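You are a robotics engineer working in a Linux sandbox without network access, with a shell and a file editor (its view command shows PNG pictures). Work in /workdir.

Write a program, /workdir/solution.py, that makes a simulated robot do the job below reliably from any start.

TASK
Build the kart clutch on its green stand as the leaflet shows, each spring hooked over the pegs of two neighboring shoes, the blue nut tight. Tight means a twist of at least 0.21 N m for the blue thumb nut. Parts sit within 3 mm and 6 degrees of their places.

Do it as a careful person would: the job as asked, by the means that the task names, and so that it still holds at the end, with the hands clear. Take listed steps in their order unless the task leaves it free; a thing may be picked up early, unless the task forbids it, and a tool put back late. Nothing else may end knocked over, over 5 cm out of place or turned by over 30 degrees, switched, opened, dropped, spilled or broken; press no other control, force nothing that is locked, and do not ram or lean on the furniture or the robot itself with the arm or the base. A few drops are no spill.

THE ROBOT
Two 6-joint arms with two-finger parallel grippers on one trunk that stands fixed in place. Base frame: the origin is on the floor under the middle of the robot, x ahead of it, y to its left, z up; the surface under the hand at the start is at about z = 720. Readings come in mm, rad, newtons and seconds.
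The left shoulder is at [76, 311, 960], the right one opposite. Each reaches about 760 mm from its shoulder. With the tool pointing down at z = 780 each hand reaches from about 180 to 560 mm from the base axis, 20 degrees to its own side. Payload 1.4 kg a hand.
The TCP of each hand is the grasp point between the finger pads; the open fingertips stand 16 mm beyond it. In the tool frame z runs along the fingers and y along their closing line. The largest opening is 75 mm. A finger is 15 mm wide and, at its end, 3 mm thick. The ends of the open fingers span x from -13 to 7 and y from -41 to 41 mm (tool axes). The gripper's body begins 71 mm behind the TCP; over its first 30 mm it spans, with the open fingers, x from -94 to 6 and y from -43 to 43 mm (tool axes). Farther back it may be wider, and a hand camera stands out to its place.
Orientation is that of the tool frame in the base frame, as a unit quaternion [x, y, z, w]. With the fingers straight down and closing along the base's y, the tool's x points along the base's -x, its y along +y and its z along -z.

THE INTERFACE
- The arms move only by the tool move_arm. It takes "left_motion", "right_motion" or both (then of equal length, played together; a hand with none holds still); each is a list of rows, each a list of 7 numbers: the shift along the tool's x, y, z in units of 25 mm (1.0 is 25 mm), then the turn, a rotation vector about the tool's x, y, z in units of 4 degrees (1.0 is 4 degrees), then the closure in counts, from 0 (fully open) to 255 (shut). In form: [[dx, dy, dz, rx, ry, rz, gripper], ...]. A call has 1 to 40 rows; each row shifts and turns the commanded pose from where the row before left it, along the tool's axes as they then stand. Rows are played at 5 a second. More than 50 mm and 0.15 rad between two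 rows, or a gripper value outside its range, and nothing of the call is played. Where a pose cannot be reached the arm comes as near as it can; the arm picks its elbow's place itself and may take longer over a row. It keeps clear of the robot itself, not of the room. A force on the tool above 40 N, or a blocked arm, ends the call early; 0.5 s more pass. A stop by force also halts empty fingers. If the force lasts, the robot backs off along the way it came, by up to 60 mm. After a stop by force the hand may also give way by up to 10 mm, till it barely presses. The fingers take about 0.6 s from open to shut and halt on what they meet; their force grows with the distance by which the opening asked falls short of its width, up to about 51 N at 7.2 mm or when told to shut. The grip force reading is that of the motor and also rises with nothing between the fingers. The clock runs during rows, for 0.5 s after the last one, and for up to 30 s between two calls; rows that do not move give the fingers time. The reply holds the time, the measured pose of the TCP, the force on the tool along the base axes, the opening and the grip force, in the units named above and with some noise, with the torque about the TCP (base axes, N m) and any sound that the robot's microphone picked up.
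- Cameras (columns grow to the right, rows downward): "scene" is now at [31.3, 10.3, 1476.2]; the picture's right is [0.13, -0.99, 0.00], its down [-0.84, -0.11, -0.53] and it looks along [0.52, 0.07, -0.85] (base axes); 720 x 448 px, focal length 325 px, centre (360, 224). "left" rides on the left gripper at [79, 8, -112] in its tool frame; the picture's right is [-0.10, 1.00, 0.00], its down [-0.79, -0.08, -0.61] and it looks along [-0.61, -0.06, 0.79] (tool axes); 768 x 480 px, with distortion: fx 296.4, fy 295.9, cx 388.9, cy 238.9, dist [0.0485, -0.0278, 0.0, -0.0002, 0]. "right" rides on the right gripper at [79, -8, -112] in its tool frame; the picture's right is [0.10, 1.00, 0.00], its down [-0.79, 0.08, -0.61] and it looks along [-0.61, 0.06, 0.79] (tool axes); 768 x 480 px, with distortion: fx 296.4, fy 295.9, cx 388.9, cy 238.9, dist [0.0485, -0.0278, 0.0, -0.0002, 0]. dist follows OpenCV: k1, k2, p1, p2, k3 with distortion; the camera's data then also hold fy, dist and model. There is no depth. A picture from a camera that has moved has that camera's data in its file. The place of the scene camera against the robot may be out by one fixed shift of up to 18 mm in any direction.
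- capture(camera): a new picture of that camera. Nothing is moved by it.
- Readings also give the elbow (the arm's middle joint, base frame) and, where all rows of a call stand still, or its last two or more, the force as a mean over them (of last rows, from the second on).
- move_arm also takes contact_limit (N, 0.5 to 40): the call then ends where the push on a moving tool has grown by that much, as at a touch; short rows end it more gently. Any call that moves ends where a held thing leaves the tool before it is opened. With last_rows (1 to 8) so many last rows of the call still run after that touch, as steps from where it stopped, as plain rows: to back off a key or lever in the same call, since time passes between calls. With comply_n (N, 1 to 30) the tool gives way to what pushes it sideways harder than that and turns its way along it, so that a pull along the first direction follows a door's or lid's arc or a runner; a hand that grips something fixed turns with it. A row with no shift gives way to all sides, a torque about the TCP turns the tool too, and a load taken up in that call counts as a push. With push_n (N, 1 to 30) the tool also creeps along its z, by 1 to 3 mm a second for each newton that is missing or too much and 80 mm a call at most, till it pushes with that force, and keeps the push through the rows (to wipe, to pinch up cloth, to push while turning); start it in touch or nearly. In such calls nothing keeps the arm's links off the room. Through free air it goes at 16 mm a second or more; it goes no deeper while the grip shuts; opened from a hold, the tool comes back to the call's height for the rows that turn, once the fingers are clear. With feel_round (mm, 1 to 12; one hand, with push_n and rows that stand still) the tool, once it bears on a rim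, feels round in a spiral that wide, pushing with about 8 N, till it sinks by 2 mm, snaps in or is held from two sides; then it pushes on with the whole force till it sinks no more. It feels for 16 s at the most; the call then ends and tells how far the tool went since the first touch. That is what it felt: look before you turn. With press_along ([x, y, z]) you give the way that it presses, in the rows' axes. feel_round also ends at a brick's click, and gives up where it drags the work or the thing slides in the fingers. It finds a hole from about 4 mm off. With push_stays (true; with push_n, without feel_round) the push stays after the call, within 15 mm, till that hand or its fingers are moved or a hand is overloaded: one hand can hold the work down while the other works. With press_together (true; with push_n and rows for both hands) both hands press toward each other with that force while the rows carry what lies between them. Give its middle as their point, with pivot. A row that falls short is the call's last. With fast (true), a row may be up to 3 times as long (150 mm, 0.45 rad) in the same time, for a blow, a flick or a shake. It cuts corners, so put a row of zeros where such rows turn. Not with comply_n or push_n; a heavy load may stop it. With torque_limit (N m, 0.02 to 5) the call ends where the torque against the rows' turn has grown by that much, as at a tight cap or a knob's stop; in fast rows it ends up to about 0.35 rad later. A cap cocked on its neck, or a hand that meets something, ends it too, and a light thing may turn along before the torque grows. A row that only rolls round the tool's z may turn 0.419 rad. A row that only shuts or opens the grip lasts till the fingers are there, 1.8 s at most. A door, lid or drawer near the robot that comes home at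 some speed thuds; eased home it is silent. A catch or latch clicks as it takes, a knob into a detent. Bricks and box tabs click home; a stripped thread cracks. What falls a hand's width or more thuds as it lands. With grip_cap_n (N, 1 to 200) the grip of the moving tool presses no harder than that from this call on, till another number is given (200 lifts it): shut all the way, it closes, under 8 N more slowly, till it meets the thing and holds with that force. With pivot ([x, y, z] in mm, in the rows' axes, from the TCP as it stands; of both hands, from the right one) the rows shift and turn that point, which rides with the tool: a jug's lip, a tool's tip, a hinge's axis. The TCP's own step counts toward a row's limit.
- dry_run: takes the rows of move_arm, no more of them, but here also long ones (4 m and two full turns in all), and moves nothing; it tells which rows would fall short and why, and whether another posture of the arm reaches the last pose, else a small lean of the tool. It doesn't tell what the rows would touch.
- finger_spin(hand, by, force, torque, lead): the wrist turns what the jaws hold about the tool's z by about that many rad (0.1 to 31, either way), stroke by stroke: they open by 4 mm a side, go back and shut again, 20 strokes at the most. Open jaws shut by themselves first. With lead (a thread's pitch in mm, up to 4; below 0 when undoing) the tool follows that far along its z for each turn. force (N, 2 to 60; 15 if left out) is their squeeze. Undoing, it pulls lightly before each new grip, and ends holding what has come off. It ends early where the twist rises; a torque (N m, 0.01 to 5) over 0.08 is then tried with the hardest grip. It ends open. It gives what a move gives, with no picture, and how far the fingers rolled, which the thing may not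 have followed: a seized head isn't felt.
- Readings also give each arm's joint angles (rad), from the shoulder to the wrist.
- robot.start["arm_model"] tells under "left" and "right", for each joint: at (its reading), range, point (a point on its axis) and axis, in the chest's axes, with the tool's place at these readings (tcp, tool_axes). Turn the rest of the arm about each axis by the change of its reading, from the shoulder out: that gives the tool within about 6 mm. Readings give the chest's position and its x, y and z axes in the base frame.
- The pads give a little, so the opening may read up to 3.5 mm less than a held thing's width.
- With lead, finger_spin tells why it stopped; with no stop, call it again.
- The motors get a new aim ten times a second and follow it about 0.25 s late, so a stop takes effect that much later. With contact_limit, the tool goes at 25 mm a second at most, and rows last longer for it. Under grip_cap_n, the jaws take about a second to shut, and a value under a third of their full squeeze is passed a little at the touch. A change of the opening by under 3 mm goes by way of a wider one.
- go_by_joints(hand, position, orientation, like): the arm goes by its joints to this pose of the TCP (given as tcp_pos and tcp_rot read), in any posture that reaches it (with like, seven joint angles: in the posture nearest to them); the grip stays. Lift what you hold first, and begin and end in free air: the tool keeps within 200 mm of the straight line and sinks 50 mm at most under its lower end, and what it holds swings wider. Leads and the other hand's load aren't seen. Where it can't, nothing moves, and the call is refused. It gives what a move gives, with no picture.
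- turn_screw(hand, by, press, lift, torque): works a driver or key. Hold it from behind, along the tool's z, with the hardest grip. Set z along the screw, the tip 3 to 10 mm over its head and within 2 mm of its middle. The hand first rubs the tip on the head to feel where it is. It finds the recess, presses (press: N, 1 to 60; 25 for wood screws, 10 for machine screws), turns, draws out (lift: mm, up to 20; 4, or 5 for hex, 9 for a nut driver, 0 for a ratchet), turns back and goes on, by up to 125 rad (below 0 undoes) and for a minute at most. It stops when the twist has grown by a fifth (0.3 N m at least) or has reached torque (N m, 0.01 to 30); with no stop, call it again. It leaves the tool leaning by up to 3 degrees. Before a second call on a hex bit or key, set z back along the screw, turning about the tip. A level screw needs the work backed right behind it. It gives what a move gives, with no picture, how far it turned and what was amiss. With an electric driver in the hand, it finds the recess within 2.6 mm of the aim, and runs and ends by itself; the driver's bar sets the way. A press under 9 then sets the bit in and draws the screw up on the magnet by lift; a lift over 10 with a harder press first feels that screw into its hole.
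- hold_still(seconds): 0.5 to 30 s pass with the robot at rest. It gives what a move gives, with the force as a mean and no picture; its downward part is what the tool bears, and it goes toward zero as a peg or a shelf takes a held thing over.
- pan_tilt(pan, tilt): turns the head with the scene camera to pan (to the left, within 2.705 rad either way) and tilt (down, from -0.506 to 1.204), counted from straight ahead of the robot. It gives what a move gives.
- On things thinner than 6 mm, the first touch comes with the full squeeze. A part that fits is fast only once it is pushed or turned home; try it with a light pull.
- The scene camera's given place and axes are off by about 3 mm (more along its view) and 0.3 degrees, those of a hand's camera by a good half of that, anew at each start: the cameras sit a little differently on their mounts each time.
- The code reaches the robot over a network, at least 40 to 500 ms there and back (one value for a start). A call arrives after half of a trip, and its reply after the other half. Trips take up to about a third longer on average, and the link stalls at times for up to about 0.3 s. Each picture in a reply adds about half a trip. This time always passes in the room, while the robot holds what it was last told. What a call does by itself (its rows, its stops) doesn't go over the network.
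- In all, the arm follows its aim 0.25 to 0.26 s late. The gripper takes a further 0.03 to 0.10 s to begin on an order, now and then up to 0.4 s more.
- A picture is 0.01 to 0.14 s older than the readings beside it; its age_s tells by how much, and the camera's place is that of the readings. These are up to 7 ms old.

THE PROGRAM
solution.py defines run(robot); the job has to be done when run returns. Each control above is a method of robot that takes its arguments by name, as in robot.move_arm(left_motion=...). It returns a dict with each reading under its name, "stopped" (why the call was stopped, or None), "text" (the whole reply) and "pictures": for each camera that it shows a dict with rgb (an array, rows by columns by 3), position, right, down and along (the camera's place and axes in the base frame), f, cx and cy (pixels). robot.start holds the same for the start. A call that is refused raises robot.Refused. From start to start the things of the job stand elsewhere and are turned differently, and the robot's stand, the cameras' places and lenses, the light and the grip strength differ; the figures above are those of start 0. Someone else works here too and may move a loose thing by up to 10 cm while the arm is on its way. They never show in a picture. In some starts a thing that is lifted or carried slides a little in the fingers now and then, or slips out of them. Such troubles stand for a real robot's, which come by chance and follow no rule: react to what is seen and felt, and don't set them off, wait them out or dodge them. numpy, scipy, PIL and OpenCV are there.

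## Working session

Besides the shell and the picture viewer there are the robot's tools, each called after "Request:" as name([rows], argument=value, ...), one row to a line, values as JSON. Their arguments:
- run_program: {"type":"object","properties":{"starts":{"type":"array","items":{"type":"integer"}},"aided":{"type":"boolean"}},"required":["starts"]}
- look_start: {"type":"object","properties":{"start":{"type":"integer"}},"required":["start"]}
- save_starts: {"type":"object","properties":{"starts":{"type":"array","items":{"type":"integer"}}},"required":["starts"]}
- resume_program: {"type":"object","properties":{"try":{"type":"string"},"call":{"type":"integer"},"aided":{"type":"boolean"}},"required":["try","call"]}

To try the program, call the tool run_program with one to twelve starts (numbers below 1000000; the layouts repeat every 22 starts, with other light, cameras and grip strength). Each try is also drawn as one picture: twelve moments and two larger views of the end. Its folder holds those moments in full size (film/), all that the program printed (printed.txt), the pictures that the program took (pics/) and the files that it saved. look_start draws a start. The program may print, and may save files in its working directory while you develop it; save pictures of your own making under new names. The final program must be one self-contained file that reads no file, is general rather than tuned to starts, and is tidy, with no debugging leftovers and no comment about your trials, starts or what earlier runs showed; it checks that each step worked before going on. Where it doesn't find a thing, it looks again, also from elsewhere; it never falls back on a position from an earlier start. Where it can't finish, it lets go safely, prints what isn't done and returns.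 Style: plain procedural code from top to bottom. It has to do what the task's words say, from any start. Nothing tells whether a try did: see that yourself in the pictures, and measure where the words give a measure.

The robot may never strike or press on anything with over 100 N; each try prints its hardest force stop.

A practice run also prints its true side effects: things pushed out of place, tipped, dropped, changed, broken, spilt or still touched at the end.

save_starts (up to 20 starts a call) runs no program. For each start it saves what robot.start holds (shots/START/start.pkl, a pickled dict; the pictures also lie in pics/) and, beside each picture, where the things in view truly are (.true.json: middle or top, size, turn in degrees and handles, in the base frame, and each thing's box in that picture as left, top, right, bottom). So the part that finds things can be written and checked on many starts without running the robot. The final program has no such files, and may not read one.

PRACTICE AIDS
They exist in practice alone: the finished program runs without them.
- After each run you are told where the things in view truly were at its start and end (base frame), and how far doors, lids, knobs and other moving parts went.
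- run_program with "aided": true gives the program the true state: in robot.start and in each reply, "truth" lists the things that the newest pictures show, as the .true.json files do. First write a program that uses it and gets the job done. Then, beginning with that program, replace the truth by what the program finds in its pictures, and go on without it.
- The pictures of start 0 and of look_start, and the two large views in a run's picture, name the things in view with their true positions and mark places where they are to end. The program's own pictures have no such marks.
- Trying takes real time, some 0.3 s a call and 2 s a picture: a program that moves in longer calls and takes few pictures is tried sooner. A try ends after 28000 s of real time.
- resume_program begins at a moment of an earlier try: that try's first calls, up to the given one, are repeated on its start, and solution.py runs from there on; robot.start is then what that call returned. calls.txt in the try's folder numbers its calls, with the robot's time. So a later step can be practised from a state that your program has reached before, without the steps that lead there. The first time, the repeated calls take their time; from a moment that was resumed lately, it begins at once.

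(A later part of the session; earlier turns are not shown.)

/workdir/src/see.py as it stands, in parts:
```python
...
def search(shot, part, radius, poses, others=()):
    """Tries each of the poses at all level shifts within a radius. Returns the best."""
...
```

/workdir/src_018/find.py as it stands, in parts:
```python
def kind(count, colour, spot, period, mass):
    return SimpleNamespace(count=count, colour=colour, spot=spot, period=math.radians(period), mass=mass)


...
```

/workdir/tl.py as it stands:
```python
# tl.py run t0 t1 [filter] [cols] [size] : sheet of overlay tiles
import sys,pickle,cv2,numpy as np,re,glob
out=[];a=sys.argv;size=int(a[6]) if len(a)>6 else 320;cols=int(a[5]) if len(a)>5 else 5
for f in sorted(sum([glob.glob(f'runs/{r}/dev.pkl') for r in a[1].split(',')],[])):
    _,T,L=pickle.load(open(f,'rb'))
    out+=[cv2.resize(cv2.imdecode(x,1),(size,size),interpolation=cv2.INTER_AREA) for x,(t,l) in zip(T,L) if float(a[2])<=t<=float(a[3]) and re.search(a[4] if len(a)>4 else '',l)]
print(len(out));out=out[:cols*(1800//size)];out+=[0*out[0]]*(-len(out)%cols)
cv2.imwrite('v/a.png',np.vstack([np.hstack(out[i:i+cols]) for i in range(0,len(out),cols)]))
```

Request:
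run_program(starts=[45,46,50,55,58,61,40,22,8,10,13,16], aided=true)

```text
start 45: the program ran to its end; ended at 2390 s after 945 calls; force stops 1, the hardest at 40 N; side effects: none; picture: runs/021_start45/film.png
truly, at the start (base frame, mm): black spacer middle [482.0, 612.0, 724.0], turned 101.0 degrees; drive plate middle [563.0, 323.0, 729.0], turned 25.0 degrees; clutch shoe middle [518.0, -308.0, 732.0], turned 53.0 degrees; brass weight middle [361.0, 86.0, 732.0], turned 114.0 degrees; red spring middle [435.0, -167.0, 735.0], turned -97.0 degrees; clutch shoe middle [320.0, -154.0, 732.0], turned 0.0 degrees; brass weight middle [390.0, -186.0, 725.0], turned 82.0 degrees; red spring middle [484.0, -173.0, 735.0], turned -97.0 degrees; clutch shoe middle [414.0, 1.0, 732.0], turned -7.0 degrees; brass weight middle [601.0, -232.0, 736.0], turned -168.0 degrees; red spring middle [534.0, -179.0, 735.0], turned -97.0 degrees; clutch shoe middle [521.0, -1.0, 732.0], turned -84.0 degrees; brass weight middle [695.0, -249.0, 732.0], turned -94.0 degrees; red spring middle [583.0, -186.0, 735.0], turned -97.0 degrees; bronze bush middle [282.0, 535.0, 740.0], turned -161.0 degrees; gold grease guard middle [498.0, 461.0, 725.0], turned 81.0 degrees
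truly, at the end (base frame, mm): drive plate middle [460.0, 150.0, 767.0], turned -97.0 degrees; bronze bush middle [460.0, 150.0, 795.0], turned 125.0 degrees; gold grease guard middle [460.0, 150.0, 793.0], turned 40.0 degrees; clutch drum middle [460.0, 150.0, 789.0], turned 81.0 degrees; thrust washer middle [461.0, 150.0, 816.0], turned -86.0 degrees; blue thumb nut middle [460.0, 150.0, 825.0], turned -32.0 degrees
The clutch is built and the nut is tight.

start 46: the program ran to its end; ended at 2445 s after 978 calls; force stops 0; side effects: none; picture: runs/021_start46/film.png
truly, at the start (base frame, mm): black spacer middle [353.0, 403.0, 724.0], turned 67.0 degrees; drive plate middle [322.0, 27.0, 729.0], turned 35.0 degrees; clutch shoe middle [550.0, -88.0, 732.0], turned -153.0 degrees; brass weight middle [563.0, -283.0, 736.0], turned -44.0 degrees; red spring middle [408.0, -232.0, 735.0], turned -89.0 degrees; clutch shoe middle [441.0, -101.0, 732.0], turned -15.0 degrees; red spring middle [458.0, -232.0, 735.0], turned -89.0 degrees; clutch shoe middle [435.0, -6.0, 732.0], turned 160.0 degrees; brass weight middle [634.0, -371.0, 732.0], turned -180.0 degrees; red spring middle [508.0, -231.0, 735.0], turned -89.0 degrees; clutch shoe middle [311.0, -139.0, 732.0], turned 170.0 degrees; brass weight middle [623.0, -278.0, 732.0], turned 138.0 degrees; red spring middle [558.0, -231.0, 735.0], turned -89.0 degrees; bronze bush middle [453.0, 478.0, 740.0], turned -125.0 degrees; gold grease guard middle [389.0, 266.0, 725.0], turned 138.0 degrees; clutch drum middle [609.0, 55.0, 745.0], turned 28.0 degrees
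truly, at the end (base frame, mm): drive plate middle [460.0, 100.0, 767.0], turned -98.0 degrees; bronze bush middle [460.0, 100.0, 795.0], turned 163.0 degrees; gold grease guard middle [460.0, 100.0, 793.0], turned 128.0 degrees; clutch drum middle [460.0, 100.0, 789.0], turned 80.0 degrees; thrust washer middle [461.0, 100.0, 816.0], turned -65.0 degrees; blue thumb nut middle [460.0, 100.0, 825.0], turned 164.0 degrees
The clutch is built and the nut is tight.

start 50: the program ran to its end; ended at 1950 s after 830 calls; force stops 0; side effects: none; picture: runs/021_start50/film.png
truly, at the start (base frame, mm): black spacer middle [552.0, 54.0, 724.0], turned 164.0 degrees; drive plate middle [244.0, 328.0, 729.0], turned 105.0 degrees; clutch shoe middle [308.0, -73.0, 732.0], turned 51.0 degrees; brass weight middle [538.0, -251.0, 736.0], turned 89.0 degrees; red spring middle [388.0, -246.0, 735.0], turned -70.0 degrees; clutch shoe middle [326.0, 183.0, 732.0], turned -66.0 degrees; brass weight middle [457.0, -77.0, 732.0], turned -111.0 degrees; red spring middle [435.0, -229.0, 735.0], turned -70.0 degrees; clutch shoe middle [405.0, 27.0, 732.0], turned 110.0 degrees; red spring middle [482.0, -213.0, 735.0], turned -70.0 degrees; clutch shoe middle [608.0, -31.0, 732.0], turned 42.0 degrees; brass weight middle [513.0, -65.0, 732.0], turned -25.0 degrees; red spring middle [529.0, -196.0, 735.0], turned -70.0 degrees; bronze bush middle [310.0, 552.0, 740.0], turned 61.0 degrees; gold grease guard middle [540.0, 475.0, 725.0], turned 112.0 degrees; clutch drum middle [472.0, 290.0, 745.0], turned 52.0 degrees
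truly, at the end (base frame, mm): drive plate middle [460.0, 150.0, 767.0], turned -98.0 degrees; bronze bush middle [460.0, 150.0, 795.0], turned -27.0 degrees; clutch drum middle [461.0, 150.0, 789.0], turned 79.0 degrees; thrust washer middle [461.0, 150.0, 816.0], turned -47.0 degrees; blue thumb nut middle [460.0, 150.0, 825.0], turned -33.0 degrees
The clutch is built and the nut is tight.

start 55: the program ran to its end; ended at 2419 s after 920 calls; force stops 0; side effects: none; picture: runs/021_start55/film.png
truly, at the start (base frame, mm): black spacer middle [658.0, 224.0, 724.0], turned -175.0 degrees; drive plate middle [290.0, 125.0, 729.0], turned -69.0 degrees; clutch shoe middle [409.0, 182.0, 732.0], turned 86.0 degrees; brass weight middle [693.0, -251.0, 732.0], turned 77.0 degrees; red spring middle [428.0, -255.0, 735.0], turned -74.0 degrees; clutch shoe middle [243.0, -215.0, 732.0], turned 85.0 degrees; brass weight middle [444.0, -49.0, 732.0], turned 141.0 degrees; red spring middle [476.0, -240.0, 735.0], turned -74.0 degrees; clutch shoe middle [596.0, -94.0, 732.0], turned 67.0 degrees; brass weight middle [698.0, -330.0, 732.0], turned 120.0 degrees; red spring middle [524.0, -226.0, 735.0], turned -74.0 degrees; clutch shoe middle [328.0, -32.0, 732.0], turned -50.0 degrees; brass weight middle [264.0, -33.0, 732.0], turned 147.0 degrees; red spring middle [572.0, -212.0, 735.0], turned -74.0 degrees; bronze bush middle [379.0, 276.0, 740.0], turned 135.0 degrees; gold grease guard middle [518.0, 323.0, 725.0], turned -86.0 degrees
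truly, at the end (base frame, mm): drive plate middle [460.0, 50.0, 767.0], turned -96.0 degrees; bronze bush middle [460.0, 50.0, 795.0], turned 95.0 degrees; gold grease guard middle [460.0, 50.0, 793.0], turned -125.0 degrees; clutch drum middle [459.0, 50.0, 789.0], turned 96.0 degrees; thrust washer middle [459.0, 50.0, 816.0], turned -47.0 degrees; blue thumb nut middle [460.0, 50.0, 825.0], turned 116.0 degrees
The clutch is built and the nut is tight.

start 58: the program ran to its end; ended at 2184 s after 883 calls; force stops 0; side effects: none; picture: runs/021_start58/film.png
truly, at the start (base frame, mm): black spacer middle [476.0, 109.0, 724.0], turned 142.0 degrees; drive plate middle [330.0, 251.0, 729.0], turned -66.0 degrees; clutch shoe middle [349.0, -195.0, 732.0], turned 153.0 degrees; brass weight middle [569.0, -286.0, 732.0], turned 112.0 degrees; red spring middle [325.0, -385.0, 735.0], turned -85.0 degrees; clutch shoe middle [542.0, -227.0, 732.0], turned 21.0 degrees; brass weight middle [628.0, -107.0, 732.0], turned 22.0 degrees; red spring middle [374.0, -381.0, 735.0], turned -85.0 degrees; clutch shoe middle [585.0, 72.0, 732.0], turned 43.0 degrees; brass weight middle [528.0, -156.0, 732.0], turned 18.0 degrees; red spring middle [424.0, -377.0, 735.0], turned -85.0 degrees; clutch shoe middle [761.0, -312.0, 732.0], turned -24.0 degrees; brass weight middle [405.0, -245.0, 732.0], turned -31.0 degrees; red spring middle [474.0, -372.0, 735.0], turned -85.0 degrees; bronze bush middle [329.0, 42.0, 740.0], turned 177.0 degrees; gold grease guard middle [585.0, 364.0, 725.0], turned 138.0 degrees
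truly, at the end (base frame, mm): drive plate middle [460.0, 0.0, 767.0], turned -96.0 degrees; bronze bush middle [460.0, 0.0, 795.0], turned -177.0 degrees; clutch drum middle [460.0, 0.0, 789.0], turned -39.0 degrees; thrust washer middle [461.0, 0.0, 816.0], turned -57.0 degrees; blue thumb nut middle [460.0, 0.0, 825.0], turned -132.0 degrees; parts board middle [399.0, -379.0, 727.0], turned -85.0 degrees
The clutch is built and the nut is tight.

start 61: the program ran to its end; ended at 2455 s after 1076 calls; force stops 1, the hardest at 40 N; side effects: none; picture: runs/021_start61/film.png
truly, at the start (base frame, mm): black spacer middle [438.0, 403.0, 724.0], turned -156.0 degrees; drive plate middle [675.0, -13.0, 729.0], turned -7.0 degrees; clutch shoe middle [517.0, -180.0, 732.0], turned -19.0 degrees; red spring middle [479.0, -360.0, 735.0], turned -100.0 degrees; clutch shoe middle [673.0, -238.0, 732.0], turned 128.0 degrees; red spring middle [528.0, -369.0, 735.0], turned -100.0 degrees; clutch shoe middle [288.0, -219.0, 732.0], turned 153.0 degrees; brass weight middle [499.0, -276.0, 725.0], turned 169.0 degrees; red spring middle [577.0, -378.0, 735.0], turned -100.0 degrees; clutch shoe middle [506.0, -535.0, 732.0], turned 163.0 degrees; red spring middle [626.0, -387.0, 735.0], turned -100.0 degrees; bronze bush middle [550.0, 272.0, 740.0], turned 171.0 degrees; gold grease guard middle [630.0, 197.0, 725.0], turned -1.0 degrees; clutch drum middle [466.0, 78.0, 745.0], turned -35.0 degrees; thrust washer middle [544.0, -421.0, 733.0], turned -100.0 degrees; blue thumb nut middle [414.0, 264.0, 728.0], turned 20.0 degrees
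truly, at the end (base frame, mm): drive plate middle [510.0, -50.0, 767.0], turned -96.0 degrees; bronze bush middle [510.0, -50.0, 795.0], turned 148.0 degrees; gold grease guard middle [511.0, -51.0, 793.0], turned -52.0 degrees; clutch drum middle [510.0, -50.0, 789.0], turned 38.0 degrees; thrust washer middle [510.0, -50.0, 816.0], turned -82.0 degrees; blue thumb nut middle [510.0, -50.0, 826.0], turned -81.0 degrees
The clutch is built and the nut is tight.

start 40: the program ran to its end; ended at 3688 s after 1558 calls; force stops 0; side effects: none; picture: runs/021_start40/film.png
truly, at the start (base frame, mm): black spacer middle [212.0, 283.0, 724.0], turned -146.0 degrees; drive plate middle [384.0, 234.0, 729.0], turned -146.0 degrees; clutch shoe middle [600.0, -63.0, 732.0], turned 167.0 degrees; brass weight middle [229.0, -245.0, 732.0], turned -162.0 degrees; red spring middle [426.0, -236.0, 735.0], turned -96.0 degrees; clutch shoe middle [428.0, -105.0, 732.0], turned -10.0 degrees; brass weight middle [698.0, -185.0, 732.0], turned 122.0 degrees; red spring middle [476.0, -241.0, 735.0], turned -96.0 degrees; clutch shoe middle [557.0, 34.0, 732.0], turned -58.0 degrees; brass weight middle [456.0, -46.0, 732.0], turned 35.0 degrees; red spring middle [525.0, -246.0, 735.0], turned -96.0 degrees; clutch shoe middle [541.0, -394.0, 732.0], turned -165.0 degrees; brass weight middle [338.0, 2.0, 732.0], turned -62.0 degrees; red spring middle [575.0, -251.0, 735.0], turned -96.0 degrees; bronze bush middle [732.0, 421.0, 740.0], turned -97.0 degrees; gold grease guard middle [321.0, 467.0, 725.0], turned 128.0 degrees
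truly, at the end (base frame, mm): drive plate middle [460.0, 100.0, 767.0], turned -95.0 degrees; bronze bush middle [460.0, 100.0, 795.0], turned -134.0 degrees; gold grease guard middle [460.0, 100.0, 793.0], turned 63.0 degrees; clutch drum middle [460.0, 100.0, 789.0], turned -143.0 degrees; thrust washer middle [461.0, 100.0, 816.0], turned -79.0 degrees; blue thumb nut middle [460.0, 100.0, 825.0], turned -99.0 degrees
The clutch is built and the nut is tight.

start 22: the program ran to its end; ended at 2127 s after 824 calls; force stops 0; side effects: none; picture: runs/021_start22/film.png
truly, at the start (base frame, mm): black spacer middle [645.0, 170.0, 724.0], turned 79.0 degrees; drive plate middle [281.0, 117.0, 729.0], turned 153.0 degrees; clutch shoe middle [203.0, -167.0, 732.0], turned 162.0 degrees; brass weight middle [593.0, 62.0, 732.0], turned 81.0 degrees; red spring middle [415.0, -314.0, 735.0], turned -57.0 degrees; clutch shoe middle [645.0, -75.0, 732.0], turned -12.0 degrees; red spring middle [457.0, -287.0, 735.0], turned -57.0 degrees; clutch shoe middle [670.0, 49.0, 732.0], turned -151.0 degrees; brass weight middle [371.0, -28.0, 732.0], turned 152.0 degrees; red spring middle [499.0, -260.0, 735.0], turned -57.0 degrees; clutch shoe middle [459.0, -47.0, 732.0], turned 73.0 degrees; brass weight middle [621.0, -149.0, 732.0], turned -118.0 degrees; red spring middle [541.0, -233.0, 735.0], turned -57.0 degrees; bronze bush middle [633.0, 437.0, 740.0], turned -106.0 degrees; gold grease guard middle [514.0, 549.0, 725.0], turned 106.0 degrees; clutch drum middle [504.0, 274.0, 745.0], turned -1.0 degrees
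truly, at the end (base frame, mm): drive plate middle [460.0, 100.0, 767.0], turned -97.0 degrees; clutch drum middle [461.0, 100.0, 789.0], turned -24.0 degrees; thrust washer middle [460.0, 100.0, 816.0], turned -29.0 degrees; blue thumb nut middle [460.0, 100.0, 825.0], turned 67.0 degrees
The clutch is built and the nut is tight.

start 8: the program ran to its end; ended at 2411 s after 991 calls; force stops 0; side effects: none; picture: runs/021_start8/film.png
truly, at the start (base frame, mm): black spacer middle [466.0, 275.0, 724.0], turned -160.0 degrees; drive plate middle [342.0, 151.0, 729.0], turned -151.0 degrees; clutch shoe middle [586.0, 37.0, 732.0], turned 113.0 degrees; brass weight middle [439.0, 26.0, 732.0], turned 111.0 degrees; red spring middle [409.0, -254.0, 735.0], turned -74.0 degrees; clutch shoe middle [633.0, 113.0, 732.0], turned 116.0 degrees; brass weight middle [446.0, -295.0, 736.0], turned -141.0 degrees; red spring middle [457.0, -240.0, 735.0], turned -74.0 degrees; clutch shoe middle [631.0, -45.0, 732.0], turned -88.0 degrees; brass weight middle [619.0, 185.0, 732.0], turned 105.0 degrees; red spring middle [505.0, -226.0, 735.0], turned -74.0 degrees; clutch shoe middle [726.0, -184.0, 732.0], turned 157.0 degrees; brass weight middle [488.0, 31.0, 732.0], turned -75.0 degrees; red spring middle [553.0, -212.0, 735.0], turned -74.0 degrees; bronze bush middle [529.0, 300.0, 740.0], turned -80.0 degrees; gold grease guard middle [463.0, 453.0, 725.0], turned -32.0 degrees
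truly, at the end (base frame, mm): drive plate middle [510.0, 150.0, 767.0], turned -96.0 degrees; bronze bush middle [510.0, 150.0, 795.0], turned -105.0 degrees; clutch drum middle [510.0, 150.0, 789.0], turned -143.0 degrees; thrust washer middle [511.0, 150.0, 816.0], turned -31.0 degrees; blue thumb nut middle [510.0, 150.0, 825.0], turned 171.0 degrees
The clutch is built and the nut is tight.

start 10: the program ran to its end; ended at 2263 s after 835 calls; force stops 0; side effects: none; picture: runs/021_start10/film.png
truly, at the start (base frame, mm): black spacer middle [477.0, 333.0, 724.0], turned 95.0 degrees; drive plate middle [315.0, 158.0, 729.0], turned -151.0 degrees; clutch shoe middle [436.0, -151.0, 732.0], turned -128.0 degrees; brass weight middle [350.0, 23.0, 732.0], turned -78.0 degrees; red spring middle [451.0, -329.0, 735.0], turned -84.0 degrees; clutch shoe middle [612.0, 55.0, 732.0], turned 156.0 degrees; brass weight middle [247.0, -70.0, 732.0], turned -83.0 degrees; red spring middle [501.0, -324.0, 735.0], turned -84.0 degrees; clutch shoe middle [309.0, -257.0, 732.0], turned 142.0 degrees; brass weight middle [374.0, -64.0, 732.0], turned -112.0 degrees; red spring middle [551.0, -319.0, 735.0], turned -84.0 degrees; clutch shoe middle [619.0, -89.0, 732.0], turned 148.0 degrees; brass weight middle [492.0, -80.0, 732.0], turned 150.0 degrees; red spring middle [601.0, -314.0, 735.0], turned -84.0 degrees; bronze bush middle [443.0, 169.0, 740.0], turned -89.0 degrees; gold grease guard middle [596.0, 356.0, 725.0], turned 115.0 degrees
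truly, at the end (base frame, mm): drive plate middle [460.0, 50.0, 767.0], turned -97.0 degrees; bronze bush middle [460.0, 50.0, 795.0], turned -115.0 degrees; gold grease guard middle [461.0, 50.0, 793.0], turned 78.0 degrees; clutch drum middle [460.0, 49.0, 789.0], turned 66.0 degrees; thrust washer middle [460.0, 49.0, 816.0], turned -42.0 degrees; blue thumb nut middle [460.0, 50.0, 825.0], turned -174.0 degrees
The clutch is built and the nut is tight.

start 13: the program ran to its end; ended at 2329 s after 946 calls; force stops 0; side effects: none; picture: runs/021_start13/film.png
truly, at the start (base frame, mm): black spacer middle [489.0, -16.0, 724.0], turned 158.0 degrees; drive plate middle [419.0, 241.0, 729.0], turned -174.0 degrees; clutch shoe middle [303.0, 18.0, 732.0], turned 129.0 degrees; red spring middle [446.0, -249.0, 735.0], turned -91.0 degrees; clutch shoe middle [407.0, -385.0, 732.0], turned -93.0 degrees; brass weight middle [687.0, 98.0, 732.0], turned -6.0 degrees; red spring middle [496.0, -250.0, 735.0], turned -91.0 degrees; clutch shoe middle [382.0, -145.0, 732.0], turned -106.0 degrees; brass weight middle [302.0, -161.0, 732.0], turned 2.0 degrees; red spring middle [546.0, -251.0, 735.0], turned -91.0 degrees; clutch shoe middle [616.0, 140.0, 732.0], turned 133.0 degrees; brass weight middle [655.0, 27.0, 732.0], turned 11.0 degrees; red spring middle [596.0, -252.0, 735.0], turned -91.0 degrees; bronze bush middle [377.0, 415.0, 740.0], turned -10.0 degrees; gold grease guard middle [620.0, 441.0, 725.0], turned 69.0 degrees; clutch drum middle [564.0, 278.0, 745.0], turned -88.0 degrees
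truly, at the end (base frame, mm): drive plate middle [460.0, 100.0, 767.0], turned -86.0 degrees; clutch shoe middle [405.0, 292.0, 732.0], turned 180.0 degrees; red spring middle [446.0, -249.0, 735.0], turned -91.0 degrees; clutch shoe middle [407.0, -385.0, 732.0], turned -93.0 degrees; red spring middle [496.0, -250.0, 735.0], turned -91.0 degrees; clutch shoe middle [382.0, -145.0, 732.0], turned -106.0 degrees; red spring middle [546.0, -251.0, 735.0], turned -91.0 degrees; clutch shoe middle [616.0, 140.0, 732.0], turned 133.0 degrees; red spring middle [596.0, -252.0, 735.0], turned -91.0 degrees; bronze bush middle [377.0, 415.0, 740.0], turned -10.0 degrees; gold grease guard middle [620.0, 441.0, 725.0], turned 69.0 degrees; clutch drum middle [564.0, 278.0, 745.0], turned -88.0 degrees; thrust washer middle [520.0, -299.0, 733.0], turned -91.0 degrees; blue thumb nut middle [673.0, 294.0, 728.0], turned 127.0 degrees
Stopped, because no way is found to hold the shoe for its seat. Not done: shoe, weight, spring, bush, guard, drum, washer, nut, tightening.

start 16: the program ran to its end; ended at 2153 s after 987 calls; force stops 0; side effects: none; picture: runs/021_start16/film.png
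truly, at the start (base frame, mm): black spacer middle [527.0, 349.0, 724.0], turned 28.0 degrees; drive plate middle [332.0, 196.0, 729.0], turned 25.0 degrees; clutch shoe middle [682.0, -82.0, 732.0], turned -105.0 degrees; brass weight middle [390.0, 22.0, 732.0], turned -158.0 degrees; red spring middle [460.0, -236.0, 735.0], turned -94.0 degrees; clutch shoe middle [445.0, -44.0, 732.0], turned 38.0 degrees; brass weight middle [482.0, -394.0, 732.0], turned 103.0 degrees; red spring middle [510.0, -240.0, 735.0], turned -94.0 degrees; clutch shoe middle [524.0, -101.0, 732.0], turned -161.0 degrees; red spring middle [560.0, -243.0, 735.0], turned -94.0 degrees; clutch shoe middle [315.0, -219.0, 732.0], turned 91.0 degrees; brass weight middle [603.0, 28.0, 732.0], turned -76.0 degrees; red spring middle [610.0, -246.0, 735.0], turned -94.0 degrees; bronze bush middle [440.0, 231.0, 740.0], turned -78.0 degrees; gold grease guard middle [508.0, 465.0, 725.0], turned -126.0 degrees; clutch drum middle [694.0, 95.0, 745.0], turned -113.0 degrees
truly, at the end (base frame, mm): drive plate middle [510.0, 100.0, 767.0], turned -98.0 degrees; bronze bush middle [510.0, 100.0, 795.0], turned -100.0 degrees; gold grease guard middle [509.0, 100.0, 793.0], turned -177.0 degrees; clutch drum middle [510.0, 100.0, 789.0], turned -113.0 degrees; thrust washer middle [511.0, 100.0, 816.0], turned -64.0 degrees; blue thumb nut middle [510.0, 100.0, 825.0], turned -65.0 degrees
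The clutch is built and the nut is tight.
```

```bash
cd /workdir; for r in 45 46 50 55 58 61 40 22 8 10 16; do echo "== $r: $(grep TRUTH runs/021_start$r/log.txt | grep -o "plate ([^;]*" | sed 's/.*y//' | tr '\n' ' ')"; grep " turn " runs/021_start$r/log.txt | tail -11 | sed 's/\[(\[[^]]*\], /</g; s/)\]/>/g' | awk '{printf "%s:%s(%s)%s ", $1,$5,$7,$10}'; echo; done
```

```text
== 45: 0 0 2 2 2 2 2 2 2 2 4 4 4 4 4 4 3 3 3 3 3 3 3 3 3 3 3 2 2 2 2 2 2 2 2 2 2 2 2 2 2 2 2 2 1 1 1 1 1 1 1 1 1 1 1 1 1 1 1 -7 -7 
2299:2.084(0.12)<-89.0> 2315:0.711(0.12)<-89.0> 2318:1.431(0.12)<-89.0> 2321:2.081(0.18)<-89.0> 2338:0.683(0.28)<-90.0> 2341:1.149(0.38)<-91.0> 2343:1.404(0.45)<-92.0> 2345:1.521(0.50)<-93.0> 2347:1.638(0.50)<-94.0> 2349:1.753(0.59)<-95.0> 2352:1.867(0.63)<-97.0> 
== 46: 1 1 2 2 4 4 4 4 1 1 1 1 1 1 1 1 1 1 1 1 1 1 -0 -0 -0 -0 -0 0 0 0 0 0 0 0 0 0 0 0 0 0 0 0 0 0 0 1 1 1 1 1 1 1 1 1 1 1 1 1 -8 -8 
2354:1.433(0.12)<-89.0> 2357:2.082(0.18)<-89.0> 2374:0.684(0.23)<-90.0> 2377:1.263(0.40)<-91.0> 2379:1.474(0.43)<-92.0> 2381:1.624(0.51)<-94.0> 2384:1.747(0.48)<-95.0> 2386:1.875(0.43)<-96.0> 2388:2.011(0.59)<-96.0> 2392:2.054(0.48)<-97.0> 2408:0.068(0.71)<-98.0> 
== 50: 2 2 1 1 1 1 -1 -1 -1 -1 -1 -1 3 3 3 3 3 3 3 3 3 3 3 2 2 2 2 2 2 2 2 2 2 2 2 2 1 1 1 1 1 1 1 1 1 1 1 1 1 1 1 -8 -8 
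1862:1.427(0.12)<-89.0> 1865:2.078(0.14)<-89.0> 1880:0.692(0.28)<-90.0> 1883:1.166(0.37)<-91.0> 1885:1.442(0.40)<-92.0> 1888:1.654(0.53)<-93.0> 1891:1.774(0.55)<-94.0> 1894:1.907(0.37)<-95.0> 1896:2.011(0.51)<-96.0> 1899:2.050(0.43)<-97.0> 1913:0.086(0.70)<-98.0> 
== 55: 1 1 1 1 0 0 0 0 3 3 3 3 3 3 3 3 3 3 3 3 2 2 2 2 2 2 2 3 3 3 3 3 3 3 2 2 2 2 3 3 3 3 2 3 3 3 3 3 3 3 3 3 3 3 3 3 -6 -6 
2324:2.085(0.11)<-87.0> 2341:0.710(0.14)<-87.0> 2344:1.429(0.11)<-87.0> 2348:2.078(0.20)<-87.0> 2365:0.633(0.27)<-88.0> 2368:1.130(0.34)<-89.0> 2370:1.474(0.49)<-90.0> 2372:1.584(0.45)<-91.0> 2374:1.702(0.55)<-92.0> 2378:1.816(0.56)<-94.0> 2382:1.934(0.63)<-95.0> 
== 58: 1 1 1 1 1 1 -1 -1 -1 -1 -1 -1 -1 -1 0 0 0 0 1 1 5 5 6 4 2 2 2 2 2 2 2 1 1 2 2 2 2 2 2 2 2 2 2 2 2 2 2 2 -6 -6 
2094:1.433(0.13)<-88.0> 2097:1.827(0.12)<-88.0> 2113:0.711(0.19)<-88.0> 2116:1.386(0.22)<-89.0> 2119:1.809(0.29)<-90.0> 2135:0.423(0.35)<-91.0> 2138:0.746(0.49)<-92.0> 2140:0.862(0.53)<-93.0> 2143:1.015(0.21)<-94.0> 2145:1.129(0.57)<-95.0> 2149:1.242(0.65)<-96.0> 
== 61: 91 3 3 3 3 3 3 3 3 3 3 3 3 3 3 3 3 3 3 3 3 3 3 3 3 3 3 3 3 3 3 3 3 3 3 3 3 3 3 3 3 3 3 3 3 3 2 2 2 1 1 0 0 0 0 0 0 -0 -0 -6 -6 
2352:1.432(0.12)<-90.0> 2354:1.562(0.18)<-90.0> 2368:0.697(0.14)<-90.0> 2371:1.413(0.16)<-90.0> 2373:1.557(0.18)<-90.0> 2388:0.686(0.28)<-91.0> 2390:1.161(0.31)<-91.0> 2393:1.543(0.40)<-92.0> 2406:0.180(0.42)<-93.0> 2408:0.348(0.47)<-94.0> 2410:0.463(0.62)<-95.0> 
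== 40: 2 2 2 2 4 4 4 6 6 6 7 7 7 6 6 6 6 6 6 7 7 7 7 5 5 5 5 5 5 5 5 5 5 5 5 5 5 5 5 5 5 5 5 5 3 3 3 3 3 3 3 3 3 3 3 3 3 3 3 3 3 3 3 3 3 3 3 3 3 3 3 3 3 3 3 3 -5 -5 
3600:2.073(0.12)<-87.0> 3616:0.710(0.13)<-87.0> 3619:1.428(0.11)<-87.0> 3622:2.076(0.19)<-87.0> 3638:0.655(0.23)<-88.0> 3641:1.237(0.33)<-89.0> 3643:1.602(0.44)<-90.0> 3645:1.727(0.50)<-91.0> 3647:1.841(0.58)<-92.0> 3650:1.961(0.58)<-94.0> 3653:2.029(0.60)<-95.0> 
== 22: 1 1 1 0 0 0 0 0 0 0 0 1 1 1 1 -0 -0 0 0 1 1 0 0 0 0 -1 -1 -1 -1 -1 -1 -1 -1 -1 -0 -0 -0 -0 -1 -1 -1 -1 -0 -0 -0 0 0 0 0 0 0 -0 -0 -7 -7 
2033:1.434(0.09)<-90.0> 2036:2.091(0.09)<-90.0> 2053:0.710(0.13)<-90.0> 2056:1.432(0.12)<-90.0> 2059:2.077(0.19)<-90.0> 2076:0.655(0.25)<-91.0> 2079:1.195(0.42)<-92.0> 2081:1.359(0.44)<-93.0> 2083:1.493(0.53)<-94.0> 2086:1.605(0.52)<-96.0> 2090:1.718(0.60)<-97.0> 
== 8: 1 1 1 1 1 1 1 1 1 1 -0 -0 -0 -0 0 0 0 0 0 0 1 1 1 1 -3 -3 -3 -3 -3 -3 -3 -1 -1 -1 -1 -1 -1 -1 -1 -1 -1 -1 -1 -1 2 2 2 2 2 2 2 2 2 2 2 2 2 2 2 2 2 1 1 -6 -6 
2316:1.438(0.12)<-88.0> 2320:2.094(0.12)<-88.0> 2336:0.715(0.12)<-88.0> 2339:1.437(0.13)<-88.0> 2342:2.079(0.18)<-89.0> 2358:0.686(0.28)<-90.0> 2361:1.154(0.39)<-91.0> 2363:1.386(0.51)<-92.0> 2366:1.502(0.52)<-93.0> 2370:1.618(0.54)<-94.0> 2373:1.730(0.66)<-96.0> 
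== 10: 1 1 0 0 2 2 -5 -5 -5 -5 -5 -5 -4 -4 -5 -5 -5 -5 -5 -2 -1 -1 -1 -1 -1 -1 -1 -1 -1 -0 -0 -0 -0 -0 -0 -0 -0 1 1 1 1 1 1 1 1 1 1 1 -7 -7 
2164:1.430(0.07)<-89.0> 2168:2.083(0.10)<-89.0> 2185:0.710(0.08)<-89.0> 2189:1.431(0.08)<-89.0> 2192:2.076(0.25)<-89.0> 2210:0.520(0.22)<-90.0> 2213:1.121(0.37)<-91.0> 2215:1.395(0.49)<-92.0> 2217:1.517(0.57)<-94.0> 2221:1.634(0.55)<-95.0> 2225:1.744(0.64)<-96.0> 
== 16: 1 1 -0 -0 -0 -0 -0 -0 -0 -0 -0 -0 -0 -0 0 0 -0 -0 -0 -0 0 0 1 1 1 1 0 0 -0 -0 -0 -0 -0 -0 -0 -0 -0 -1 -1 -1 -1 -2 -2 -2 -2 -2 -2 -2 -2 -2 -2 -2 -2 -2 -2 -2 -2 -2 -8 -8 
2061:0.708(0.12)<-92.0> 2063:1.299(0.14)<-92.0> 2076:0.711(0.12)<-92.0> 2079:1.290(0.14)<-92.0> 2092:0.701(0.18)<-92.0> 2095:1.281(0.23)<-93.0> 2108:0.554(0.38)<-94.0> 2110:0.811(0.43)<-95.0> 2112:0.955(0.51)<-96.0> 2115:1.072(0.57)<-97.0> 2118:1.183(0.64)<-98.0> 
```

```bash
cd /workdir && grep -h HEARD runs/021*/log.txt | cut -c1-150 | head; python3 lg.py 021_start13 | cut -c1-230 | head -60
```

```text
== 021_start13

141 spacer l29.6 t24 g(-0.6,0.4,-0.9) h0.65(0.9,-0.1,0.1) M0 p1 z2.6 S0.69(-0.8,-0.1,-0.2)
194 plate l27.2 t0 g(0.6,-1.1,-0.5) h0.64(-0.6,-0.2,0.0) M0 p5 z-0.4 S0.62(-0.1,-0.2,0.7)
267 shoe l30.4 t0 g(-0.1,0.8,-0.5) h0.80(-0.1,-0.1,0.2) M3 p30
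     553 SETBACK the shoe does not go on relay
568 shoe l30.4 t0 g(0.5,0.8,-0.3) h0.75(0.0,-0.0,0.2) M3 p30
     850 SETBACK the shoe does not go on relay
865 shoe l30.4 t0 g(0.2,-0.3,-0.5) h0.75(0.3,0.0,0.2) M3 p30
     1140 SETBACK the shoe does not go on relay
1154 shoe l30.4 t0 g(1.4,0.8,-0.3) h0.76(0.6,-0.0,0.2) M3 p30
     1430 SETBACK the shoe does not go on relay
1444 shoe l30.4 t0 g(1.1,0.4,-0.4) h0.76(0.7,-0.0,0.2) M3 p30
     1728 SETBACK the shoe does not go on relay
1743 shoe l30.4 t0 g(0.2,0.8,-0.3) h0.75(0.5,-0.0,0.2) M3 p30
     2015 SETBACK the shoe does not go on relay
     2029 SETBACK no way is found to hold the shoe for its seat
2029 shoe l30.4 t0 g(1.2,1.3,-0.4) h0.76(0.6,-0.1,0.2) M3 p30
     2308 SETBACK the shoe does not go on relay
     2323 SETBACK no way is found to hold the shoe for its seat
```

```bash
cd /workdir && python3 lg.py 021_start40 | cut -c1-200 | grep -v "seek"
```

```text
== 021_start40

133 spacer l29.6 t-24
     141 SETBACK the spacer is out of this hand's reach
141 spacer l29.6 t-30 g(-2.3,1.1,0.4) h0.74(0.4,-0.4,0.1) M0 H0.71(-0.2,0.2,5.2) H0.73(-0.3,0.2,5.8) p2 z1.3 S0.77(-0.4,-0.4,0.1)
198 plate l27.2 t0 g(-2.0,-0.2,-0.4) h0.58(0.2,-0.1,-0.0) M0 p3 z0.1 S0.59(-0.2,-0.1,0.7)
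254 shoe r30.4 t12 g(-0.4,-1.8,-0.7) h0.76(0.3,0.2,0.3) relay
297 shoe l30.4 t0 g(-1.1,0.7,0.1) h0.68(0.5,-0.2,0.2) M3 p30
     575 SETBACK the shoe does not go on relay
589 shoe l30.4 t0 g(0.8,0.3,-1.0) h0.73(0.2,-0.1,0.2) M3 p30
     857 SETBACK the shoe does not go on relay
872 shoe l30.4 t0 g(-0.2,-1.1,-0.8) h0.72(0.4,-0.1,0.2) M3 p30
     1141 SETBACK the shoe does not go on relay
1156 shoe l30.4 t0 g(0.2,-0.6,-0.8) h0.72(0.2,-0.1,0.2) M3 p30
     1428 SETBACK the shoe does not go on relay
1442 shoe l30.4 t0 g(-0.3,0.3,-0.6) h0.72(0.5,-0.1,0.2) M3 p30
     1719 SETBACK the shoe does not go on relay
     1733 SETBACK no way is found to hold the shoe for its seat
1733 shoe l30.4 t0 g(0.4,-0.1,-0.8) h0.74(-0.0,-0.0,0.2) M3 p13 z0.1 S0.71(0.1,-0.1,0.1)
1868 shoe r30.4 t24 g(-0.5,-1.0,-2.2) h0.77(3.2,0.3,0.5) relay
1908 shoe l30.4 t0 g(1.6,0.8,0.0) h0.77(-0.3,-0.1,0.2) M2 p4 z-0.2 S0.76(-0.0,0.0,0.1)
1982 shoe l30.4 t36 g(3.1,-0.3,0.3) h0.70(0.3,-0.1,-0.2) relay
2015 shoe l30.4 t0 g(1.0,1.6,-0.9) h0.66(0.4,-0.1,0.2) M0 p1 z-0.1 S0.76(-0.1,-0.4,0.1)
2054 shoe r30.4 t45 g(-0.7,1.1,-1.0) h0.85(1.0,0.3,0.3) relay
2105 shoe l30.4 t12 g(-2.4,1.6,-0.0) h0.71(-0.0,-0.1,0.2) M1 p1 z-0.5 S0.72(0.2,-0.1,0.5)
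2155 weight l8.8 t12 g(0.8,1.2,0.7) h0.66(0.0,-0.2,-0.1) M1 p2 z5.0 S0.78(0.1,-0.0,0.0)
2205 weight l8.8 t24 g(0.5,0.5,-0.3) h0.79(-0.9,-0.2,-0.2) M3 p1 z4.5 S0.81(0.3,0.1,0.1)
2252 weight r8.8 t0 g(0.1,-0.7,-0.2) h0.68(0.2,0.2,-0.1) relay
2296 weight l8.8 t12 g(-1.2,1.0,-0.7) h0.66(0.1,0.1,-0.1) M0 p1 z4.1 S0.79(-0.3,0.3,-0.2)
2344 weight r8.8 t51 g(0.0,1.5,-1.9) h0.71(-0.5,-0.5,-0.4) relay
2388 weight l8.8 t0 g(-0.1,-0.7,-0.3) h0.58(-0.2,-0.1,-0.1) M2 p1 z3.3 S0.79(0.0,-0.2,-0.1) g(-1.1,0.8,-0.6)
2493 spring r7.1 t0 g(-0.3,-0.6,-1.5) h0.75(0.3,0.2,0.1) relay
2535 spring l7.1 t0 g(-1.5,0.6,-0.0) h0.78(0.7,-0.1,0.1) M3 p1 z-0.5 S0.67(-0.2,0.2,-0.1)
2586 spring r7.1 t0 g(-1.9,-1.0,-1.6) h0.80(1.4,0.3,0.1) relay
2635 spring l7.1 t0 g(1.9,-0.3,-0.1) h0.77(0.8,-0.1,0.1) M2 p1 z-0.2 S0.65(0.2,-0.4,0.1)
2695 spring r7.1 t-12 g(0.3,1.4,-1.8) h0.71(-0.1,0.2,0.1) relay
2744 spring l7.1 t12 g(-1.0,-0.4,0.2) h0.76(-0.1,-0.0,-0.0) M0 p3 z-0.5 S0.67(0.2,-0.4,-0.0)
2816 spring r45.5 t24 g(2.3,0.7,-3.2) h0.74(4.1,0.1,0.3) relay
2859 spring l7.1 t12 g(0.4,1.2,0.1) h0.72(0.3,-0.2,0.1) M1 p1 z-0.2 S0.59(0.5,-0.1,0.4)
2920 bush l24.7 t57 g(0.3,-1.6,0.6) h0.73(-1.9,-0.1,0.1) relay
2956 bush l24.7 t12 g(0.8,1.3,1.1) h0.88(0.2,-0.3,-0.5) M0 p1 z-0.7 S0.73(-0.5,0.3,-0.1)
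2997 guard l32.6 t12 g(0.7,-0.7,-0.1) h0.65(0.2,-0.1,-0.4) M0 p1 z-0.3 S0.67(-0.2,0.4,0.2)
3043 drum l41 t36 g(-0.1,-0.6,1.1) h0.53(-0.1,-0.2,-0.0) relay
3075 drum l41 t0 g(-2.6,1.3,-0.8) h0.63(-0.3,-0.1,0.1) M0 p1 z-0.8 S0.59(0.1,0.0,0.1)
3115 washer r29.4 t36 g(1.5,-0.7,1.4) h0.71(2.9,0.1,-0.0) M0 p4 z0.7 S0.76(-0.3,0.1,0.1)
3186 nut l31.8 t12 g(1.9,1.4,0.3) h0.72(-0.0,-0.1,-0.4) M0
     3212 strokes -270.0 119.99999999999999 S0.82(-0.2,-0.5,0.3)
```

```bash
cd /workdir && awk '$1>=194 && $1<=420' runs/021_start13/log.txt | grep -v "#" | cut -c1-150 | head -64; python3 tl.py 021_start13 285 335 'held|stand' 3 420
```

```text
 194 flat plate [1.93 1.38 1.41 1.36] -173.68011718262463
 194 TRUTH spacer (0 0 34) y-97
 194 pick plate [407.44 243.6  720.12] left w 27.2 tilt 0 way 105 cost 0.5
 205   down [ 0.78 -1.68 -0.62]
 206   grip 26.7 27.2 49.8 [ 0.61 -1.14 -0.5 ]
 206   held 0.64 [-0.57 -0.17  0.03] [-0.05 -0.01  0.38] least 0.30 FRESH
 209 TRUTH spacer (0 0 34) y-97
 209 mount plate 0 cost 0.3 psi 16
 217   stand 0.84 [449.08 102.04 719.95] [ 0.33 -0.77 -0.05] [ 0.11 -0.    0.01] yaws [] []
 217   held 0.61 [ 0.1   0.   -0.13] [0.14 0.08 0.2 ] least 0.81 
 220   stand 0.81 [448.74 102.   719.89] [ 0.05 -0.4  -0.11] [0.17 0.01 0.02] yaws [] []
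 220   held 0.58 [ 0.07  0.02 -0.11] [0.08 0.11 0.09] least 0.79 
 224   peck [0. 0.] [0.49 1.74 6.17] [-0.05  1.65 -0.21]
 232   peck [0. 0.] [-0.93  1.64  4.15] [-1.53  1.96 -0.36]
 238   stand 0.76 [449.2  102.13 719.91] [-0.14  0.46 -0.09] [ 0.16  0.   -0.18] yaws [] []
 238   held 0.58 [ 0.02  0.01 -0.09] [0.09 0.14 0.04] least 0.78 
 242   peck [0. 0.] [-2.26  1.82  5.47] [-3.05  1.84 -0.17]
 249   peck [0. 0.] [-0.29  1.2   3.28] [-1.45  1.38 -0.31]
 258   peck [0.3 0. ] [-1.2   1.11  3.79] [ -0.59  -0.25 -11.48]
 262   slid [ 0.09  0.08 -0.36] 0
 267   stand 0.65 [448.63 102.37 720.27] [-0.19 -0.4   0.27] [-0.    0.05  0.08] yaws [0.6] []
 267   seated 0.62 [-0.05 -0.19  0.69] tilt 0.2
 267 TRUTH plate (0 0 47) y1; spacer (0 0 34) y-97
 267 pick shoe [289.68  22.52 719.99] left w 30.4 tilt 0 way 180 cost 0.4
 282   down [-0.14  1.24 -0.47]
 284   grip 30.6 30.4 50.1 [-0.1   0.84 -0.47]
 284   held 0.80 [-0.08 -0.07  0.23] [-0.01 -0.09 -0.74] least 0.30 FRESH
 287 TRUTH plate (0 0 47) y1; spacer (0 0 34) y-97
 287 mount shoe 3 cost 0.2 psi 3
 295   stand 0.76 [449.54 102.63 719.87] [-0.32  0.85 -0.13] [ 0.06 -0.02 -0.02] yaws [-7.4] []
 295   held 0.75 [-0.64  0.04  0.75] [-0.13 -1.24  0.06] least 0.79 
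 298   stand 0.74 [449.43 102.38 719.81] [ 0.21 -0.14 -0.19] [ 0.09 -0.05  0.06] yaws [-7.4] []
 298   held 0.75 [-0.77  0.04  0.95] [-0.17 -0.84  0.1 ] least 0.92 
 303   peck [0. 0.] [-1.47 -1.05  6.76] [-2.76  0.19 -1.  ]
 311   peck [0.3 0. ] [-1.49 -0.44  4.64] [-1.88 -0.69 -0.69]
 315   stand 0.72 [449.73 103.07 719.76] [-0.66  0.3  -0.24] [ 0.09 -0.03  0.1 ] yaws [-7.3] []
 315   held 0.75 [-0.77  0.05  0.95] [-0.16 -0.78  0.02] least 0.92 
 320   peck [0.3 0. ] [-0.8  -0.94  4.88] [-1.07 -1.39 -0.58]
 328   peck [0.3 0. ] [-2.34  0.27  3.65] [-2.53  0.14 -0.61]
 336   peck [0.3 0. ] [ 0.63 -0.84  7.7 ] [ 0.59 -1.58 -0.82]
 341   stand 0.73 [449.87 103.09 719.81] [-0.03  0.16 -0.19] [ 0.08 -0.04 -0.04] yaws [-7.2] []
 341   held 0.74 [-0.73  0.02  0.89] [-0.19 -0.94  0.13] least 0.79 
 345   peck [0.3 0.3] [ 0.75 -0.73  5.33] [-0.23 -0.74 -0.77]
 353   peck [0.6 0.3] [ 1.04 -0.21  5.41] [ 1.32 -0.61 -0.78]
 361   peck [0.3 0.6] [-0.58  0.43  6.45] [-0.44  0.59 -0.68]
 366   stand 0.74 [449.85 103.16 719.82] [-0.06 -0.   -0.18] [ 0.07 -0.02  0.01] yaws [-6.8] []
 366   held 0.75 [-0.71  0.04  0.87] [-0.17 -1.    0.03] least 0.92 
 371   peck [0.6 0.3] [ 1.84 -0.12  6.55] [ 1.56 -0.6  -0.81]
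 379   peck [0.6 0.6] [ 1.63 -0.41  6.75] [ 0.5  -0.63 -0.67]
 388   peck [0.6 0.9] [ 1.27 -0.22  6.59] [ 0.43  0.34 -0.69]
 393   stand 0.74 [449.69 103.48 719.83] [-0.28 -0.16 -0.17] [ 0.07  0.01 -0.01] yaws [-6.9] []
 393   held 0.74 [-0.7   0.03  0.87] [-0.16 -0.83  0.01] least 0.79 
 397   peck [0.6 0.9] [-1.07  1.39  2.06] [-0.74  0.8  -0.81]
 404   peck [1.2 0.9] [0.48 1.39 3.32] [ 1.27 -0.02 -0.7 ]
 413   peck [0.9 1.2] [1.29 1.35 6.42] [ 1.34  0.94 -0.76]
 418   stand 0.75 [449.89 103.24 719.72] [ 0.21  0.18 -0.28] [ 0.09 -0.02  0.  ] yaws [-5.9] []
 418   held 0.74 [-0.74  0.04  0.94] [-0.15 -1.    0.06] least 0.79 
6
```

View /workdir/v/a.png

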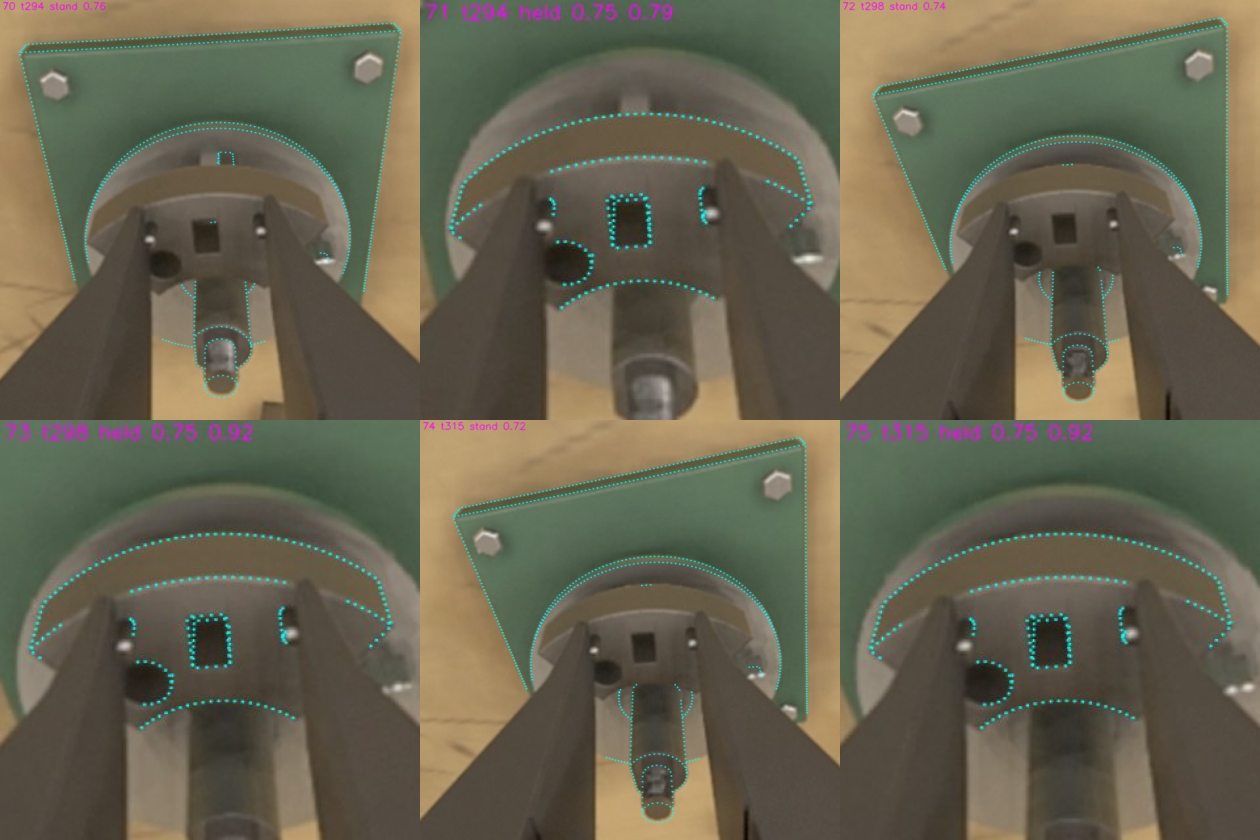

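```bash
cd /workdir && cat > t79.py <<'E'
import re,glob,sys
for f in sorted(glob.glob(sys.argv[1]+'/log.txt')):
    out=[];est=None;kind=None;L=open(f).read().split('\n')
    for i,l in enumerate(L):
        w=l.split()
        if len(w)>3 and w[1]=='#': kind=w[3]
        if kind in('guard','drum'): break
        m=re.search(r'yaws \[\s*(\S+?)[\] ]',l)
        if m and m[1]!=']':
            try: e=float(m[1])
            except: continue
            if est is not None and abs(e-est)>2.5: out.append('J%s:%.0f>%.0f%s'%(w[0],est,e,'h' if ' held ' in L[i+1] else ''))
            est=e
        m=re.search(r'plate \([^;]*y(-?\d+)',l)
        if m and est is not None and abs(float(m[1])-1.2-est)>2.2: out.append('%s%s:%+.0f'%(kind[:2],w[0],est+1.2-float(m[1])))
    print(f[5:16],' '.join(out)[:700])
E
python3 t79.py 'runs/021*'
```

```text
021_start10 J450:0>-3h J927:-6>-3
021_start13 J295:1>-7h J546:-4>-8h sh553:-11 sh568:-11 sh584:-11 sh850:-12 sh865:-12 sh881:-12 sh1140:-12 sh1154:-12 sh1171:-12 J1348:-9>-6h sh1430:-9 sh1444:-9 sh1461:-9 sh1728:-11 sh1743:-11 sh1760:-11 sh2015:-11 sh2029:-11 sh2046:-11 sh2308:-11
021_start16 J251:0>7h J269:6>0h
021_start22 
021_start40 J332:0>-7h J352:-6>-1h J423:1>-5h sh575:-10 sh589:-10 sh604:-10 sh857:-12 sh872:-12 sh886:-12 sh1141:-12 sh1156:-12 sh1171:-12 sh1428:-11 sh1442:-11 sh1457:-11 J1464:-6>-4h sh1719:-12 sh1733:-12 sh1748:-12 J1755:-7>-4h J1800:-3>4h
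021_start45 
021_start46 
021_start50 J514:-3>2
021_start55 
021_start58 J837:0>4
021_start61 
021_start8/ J884:-0>-4 J1456:-2>1
```

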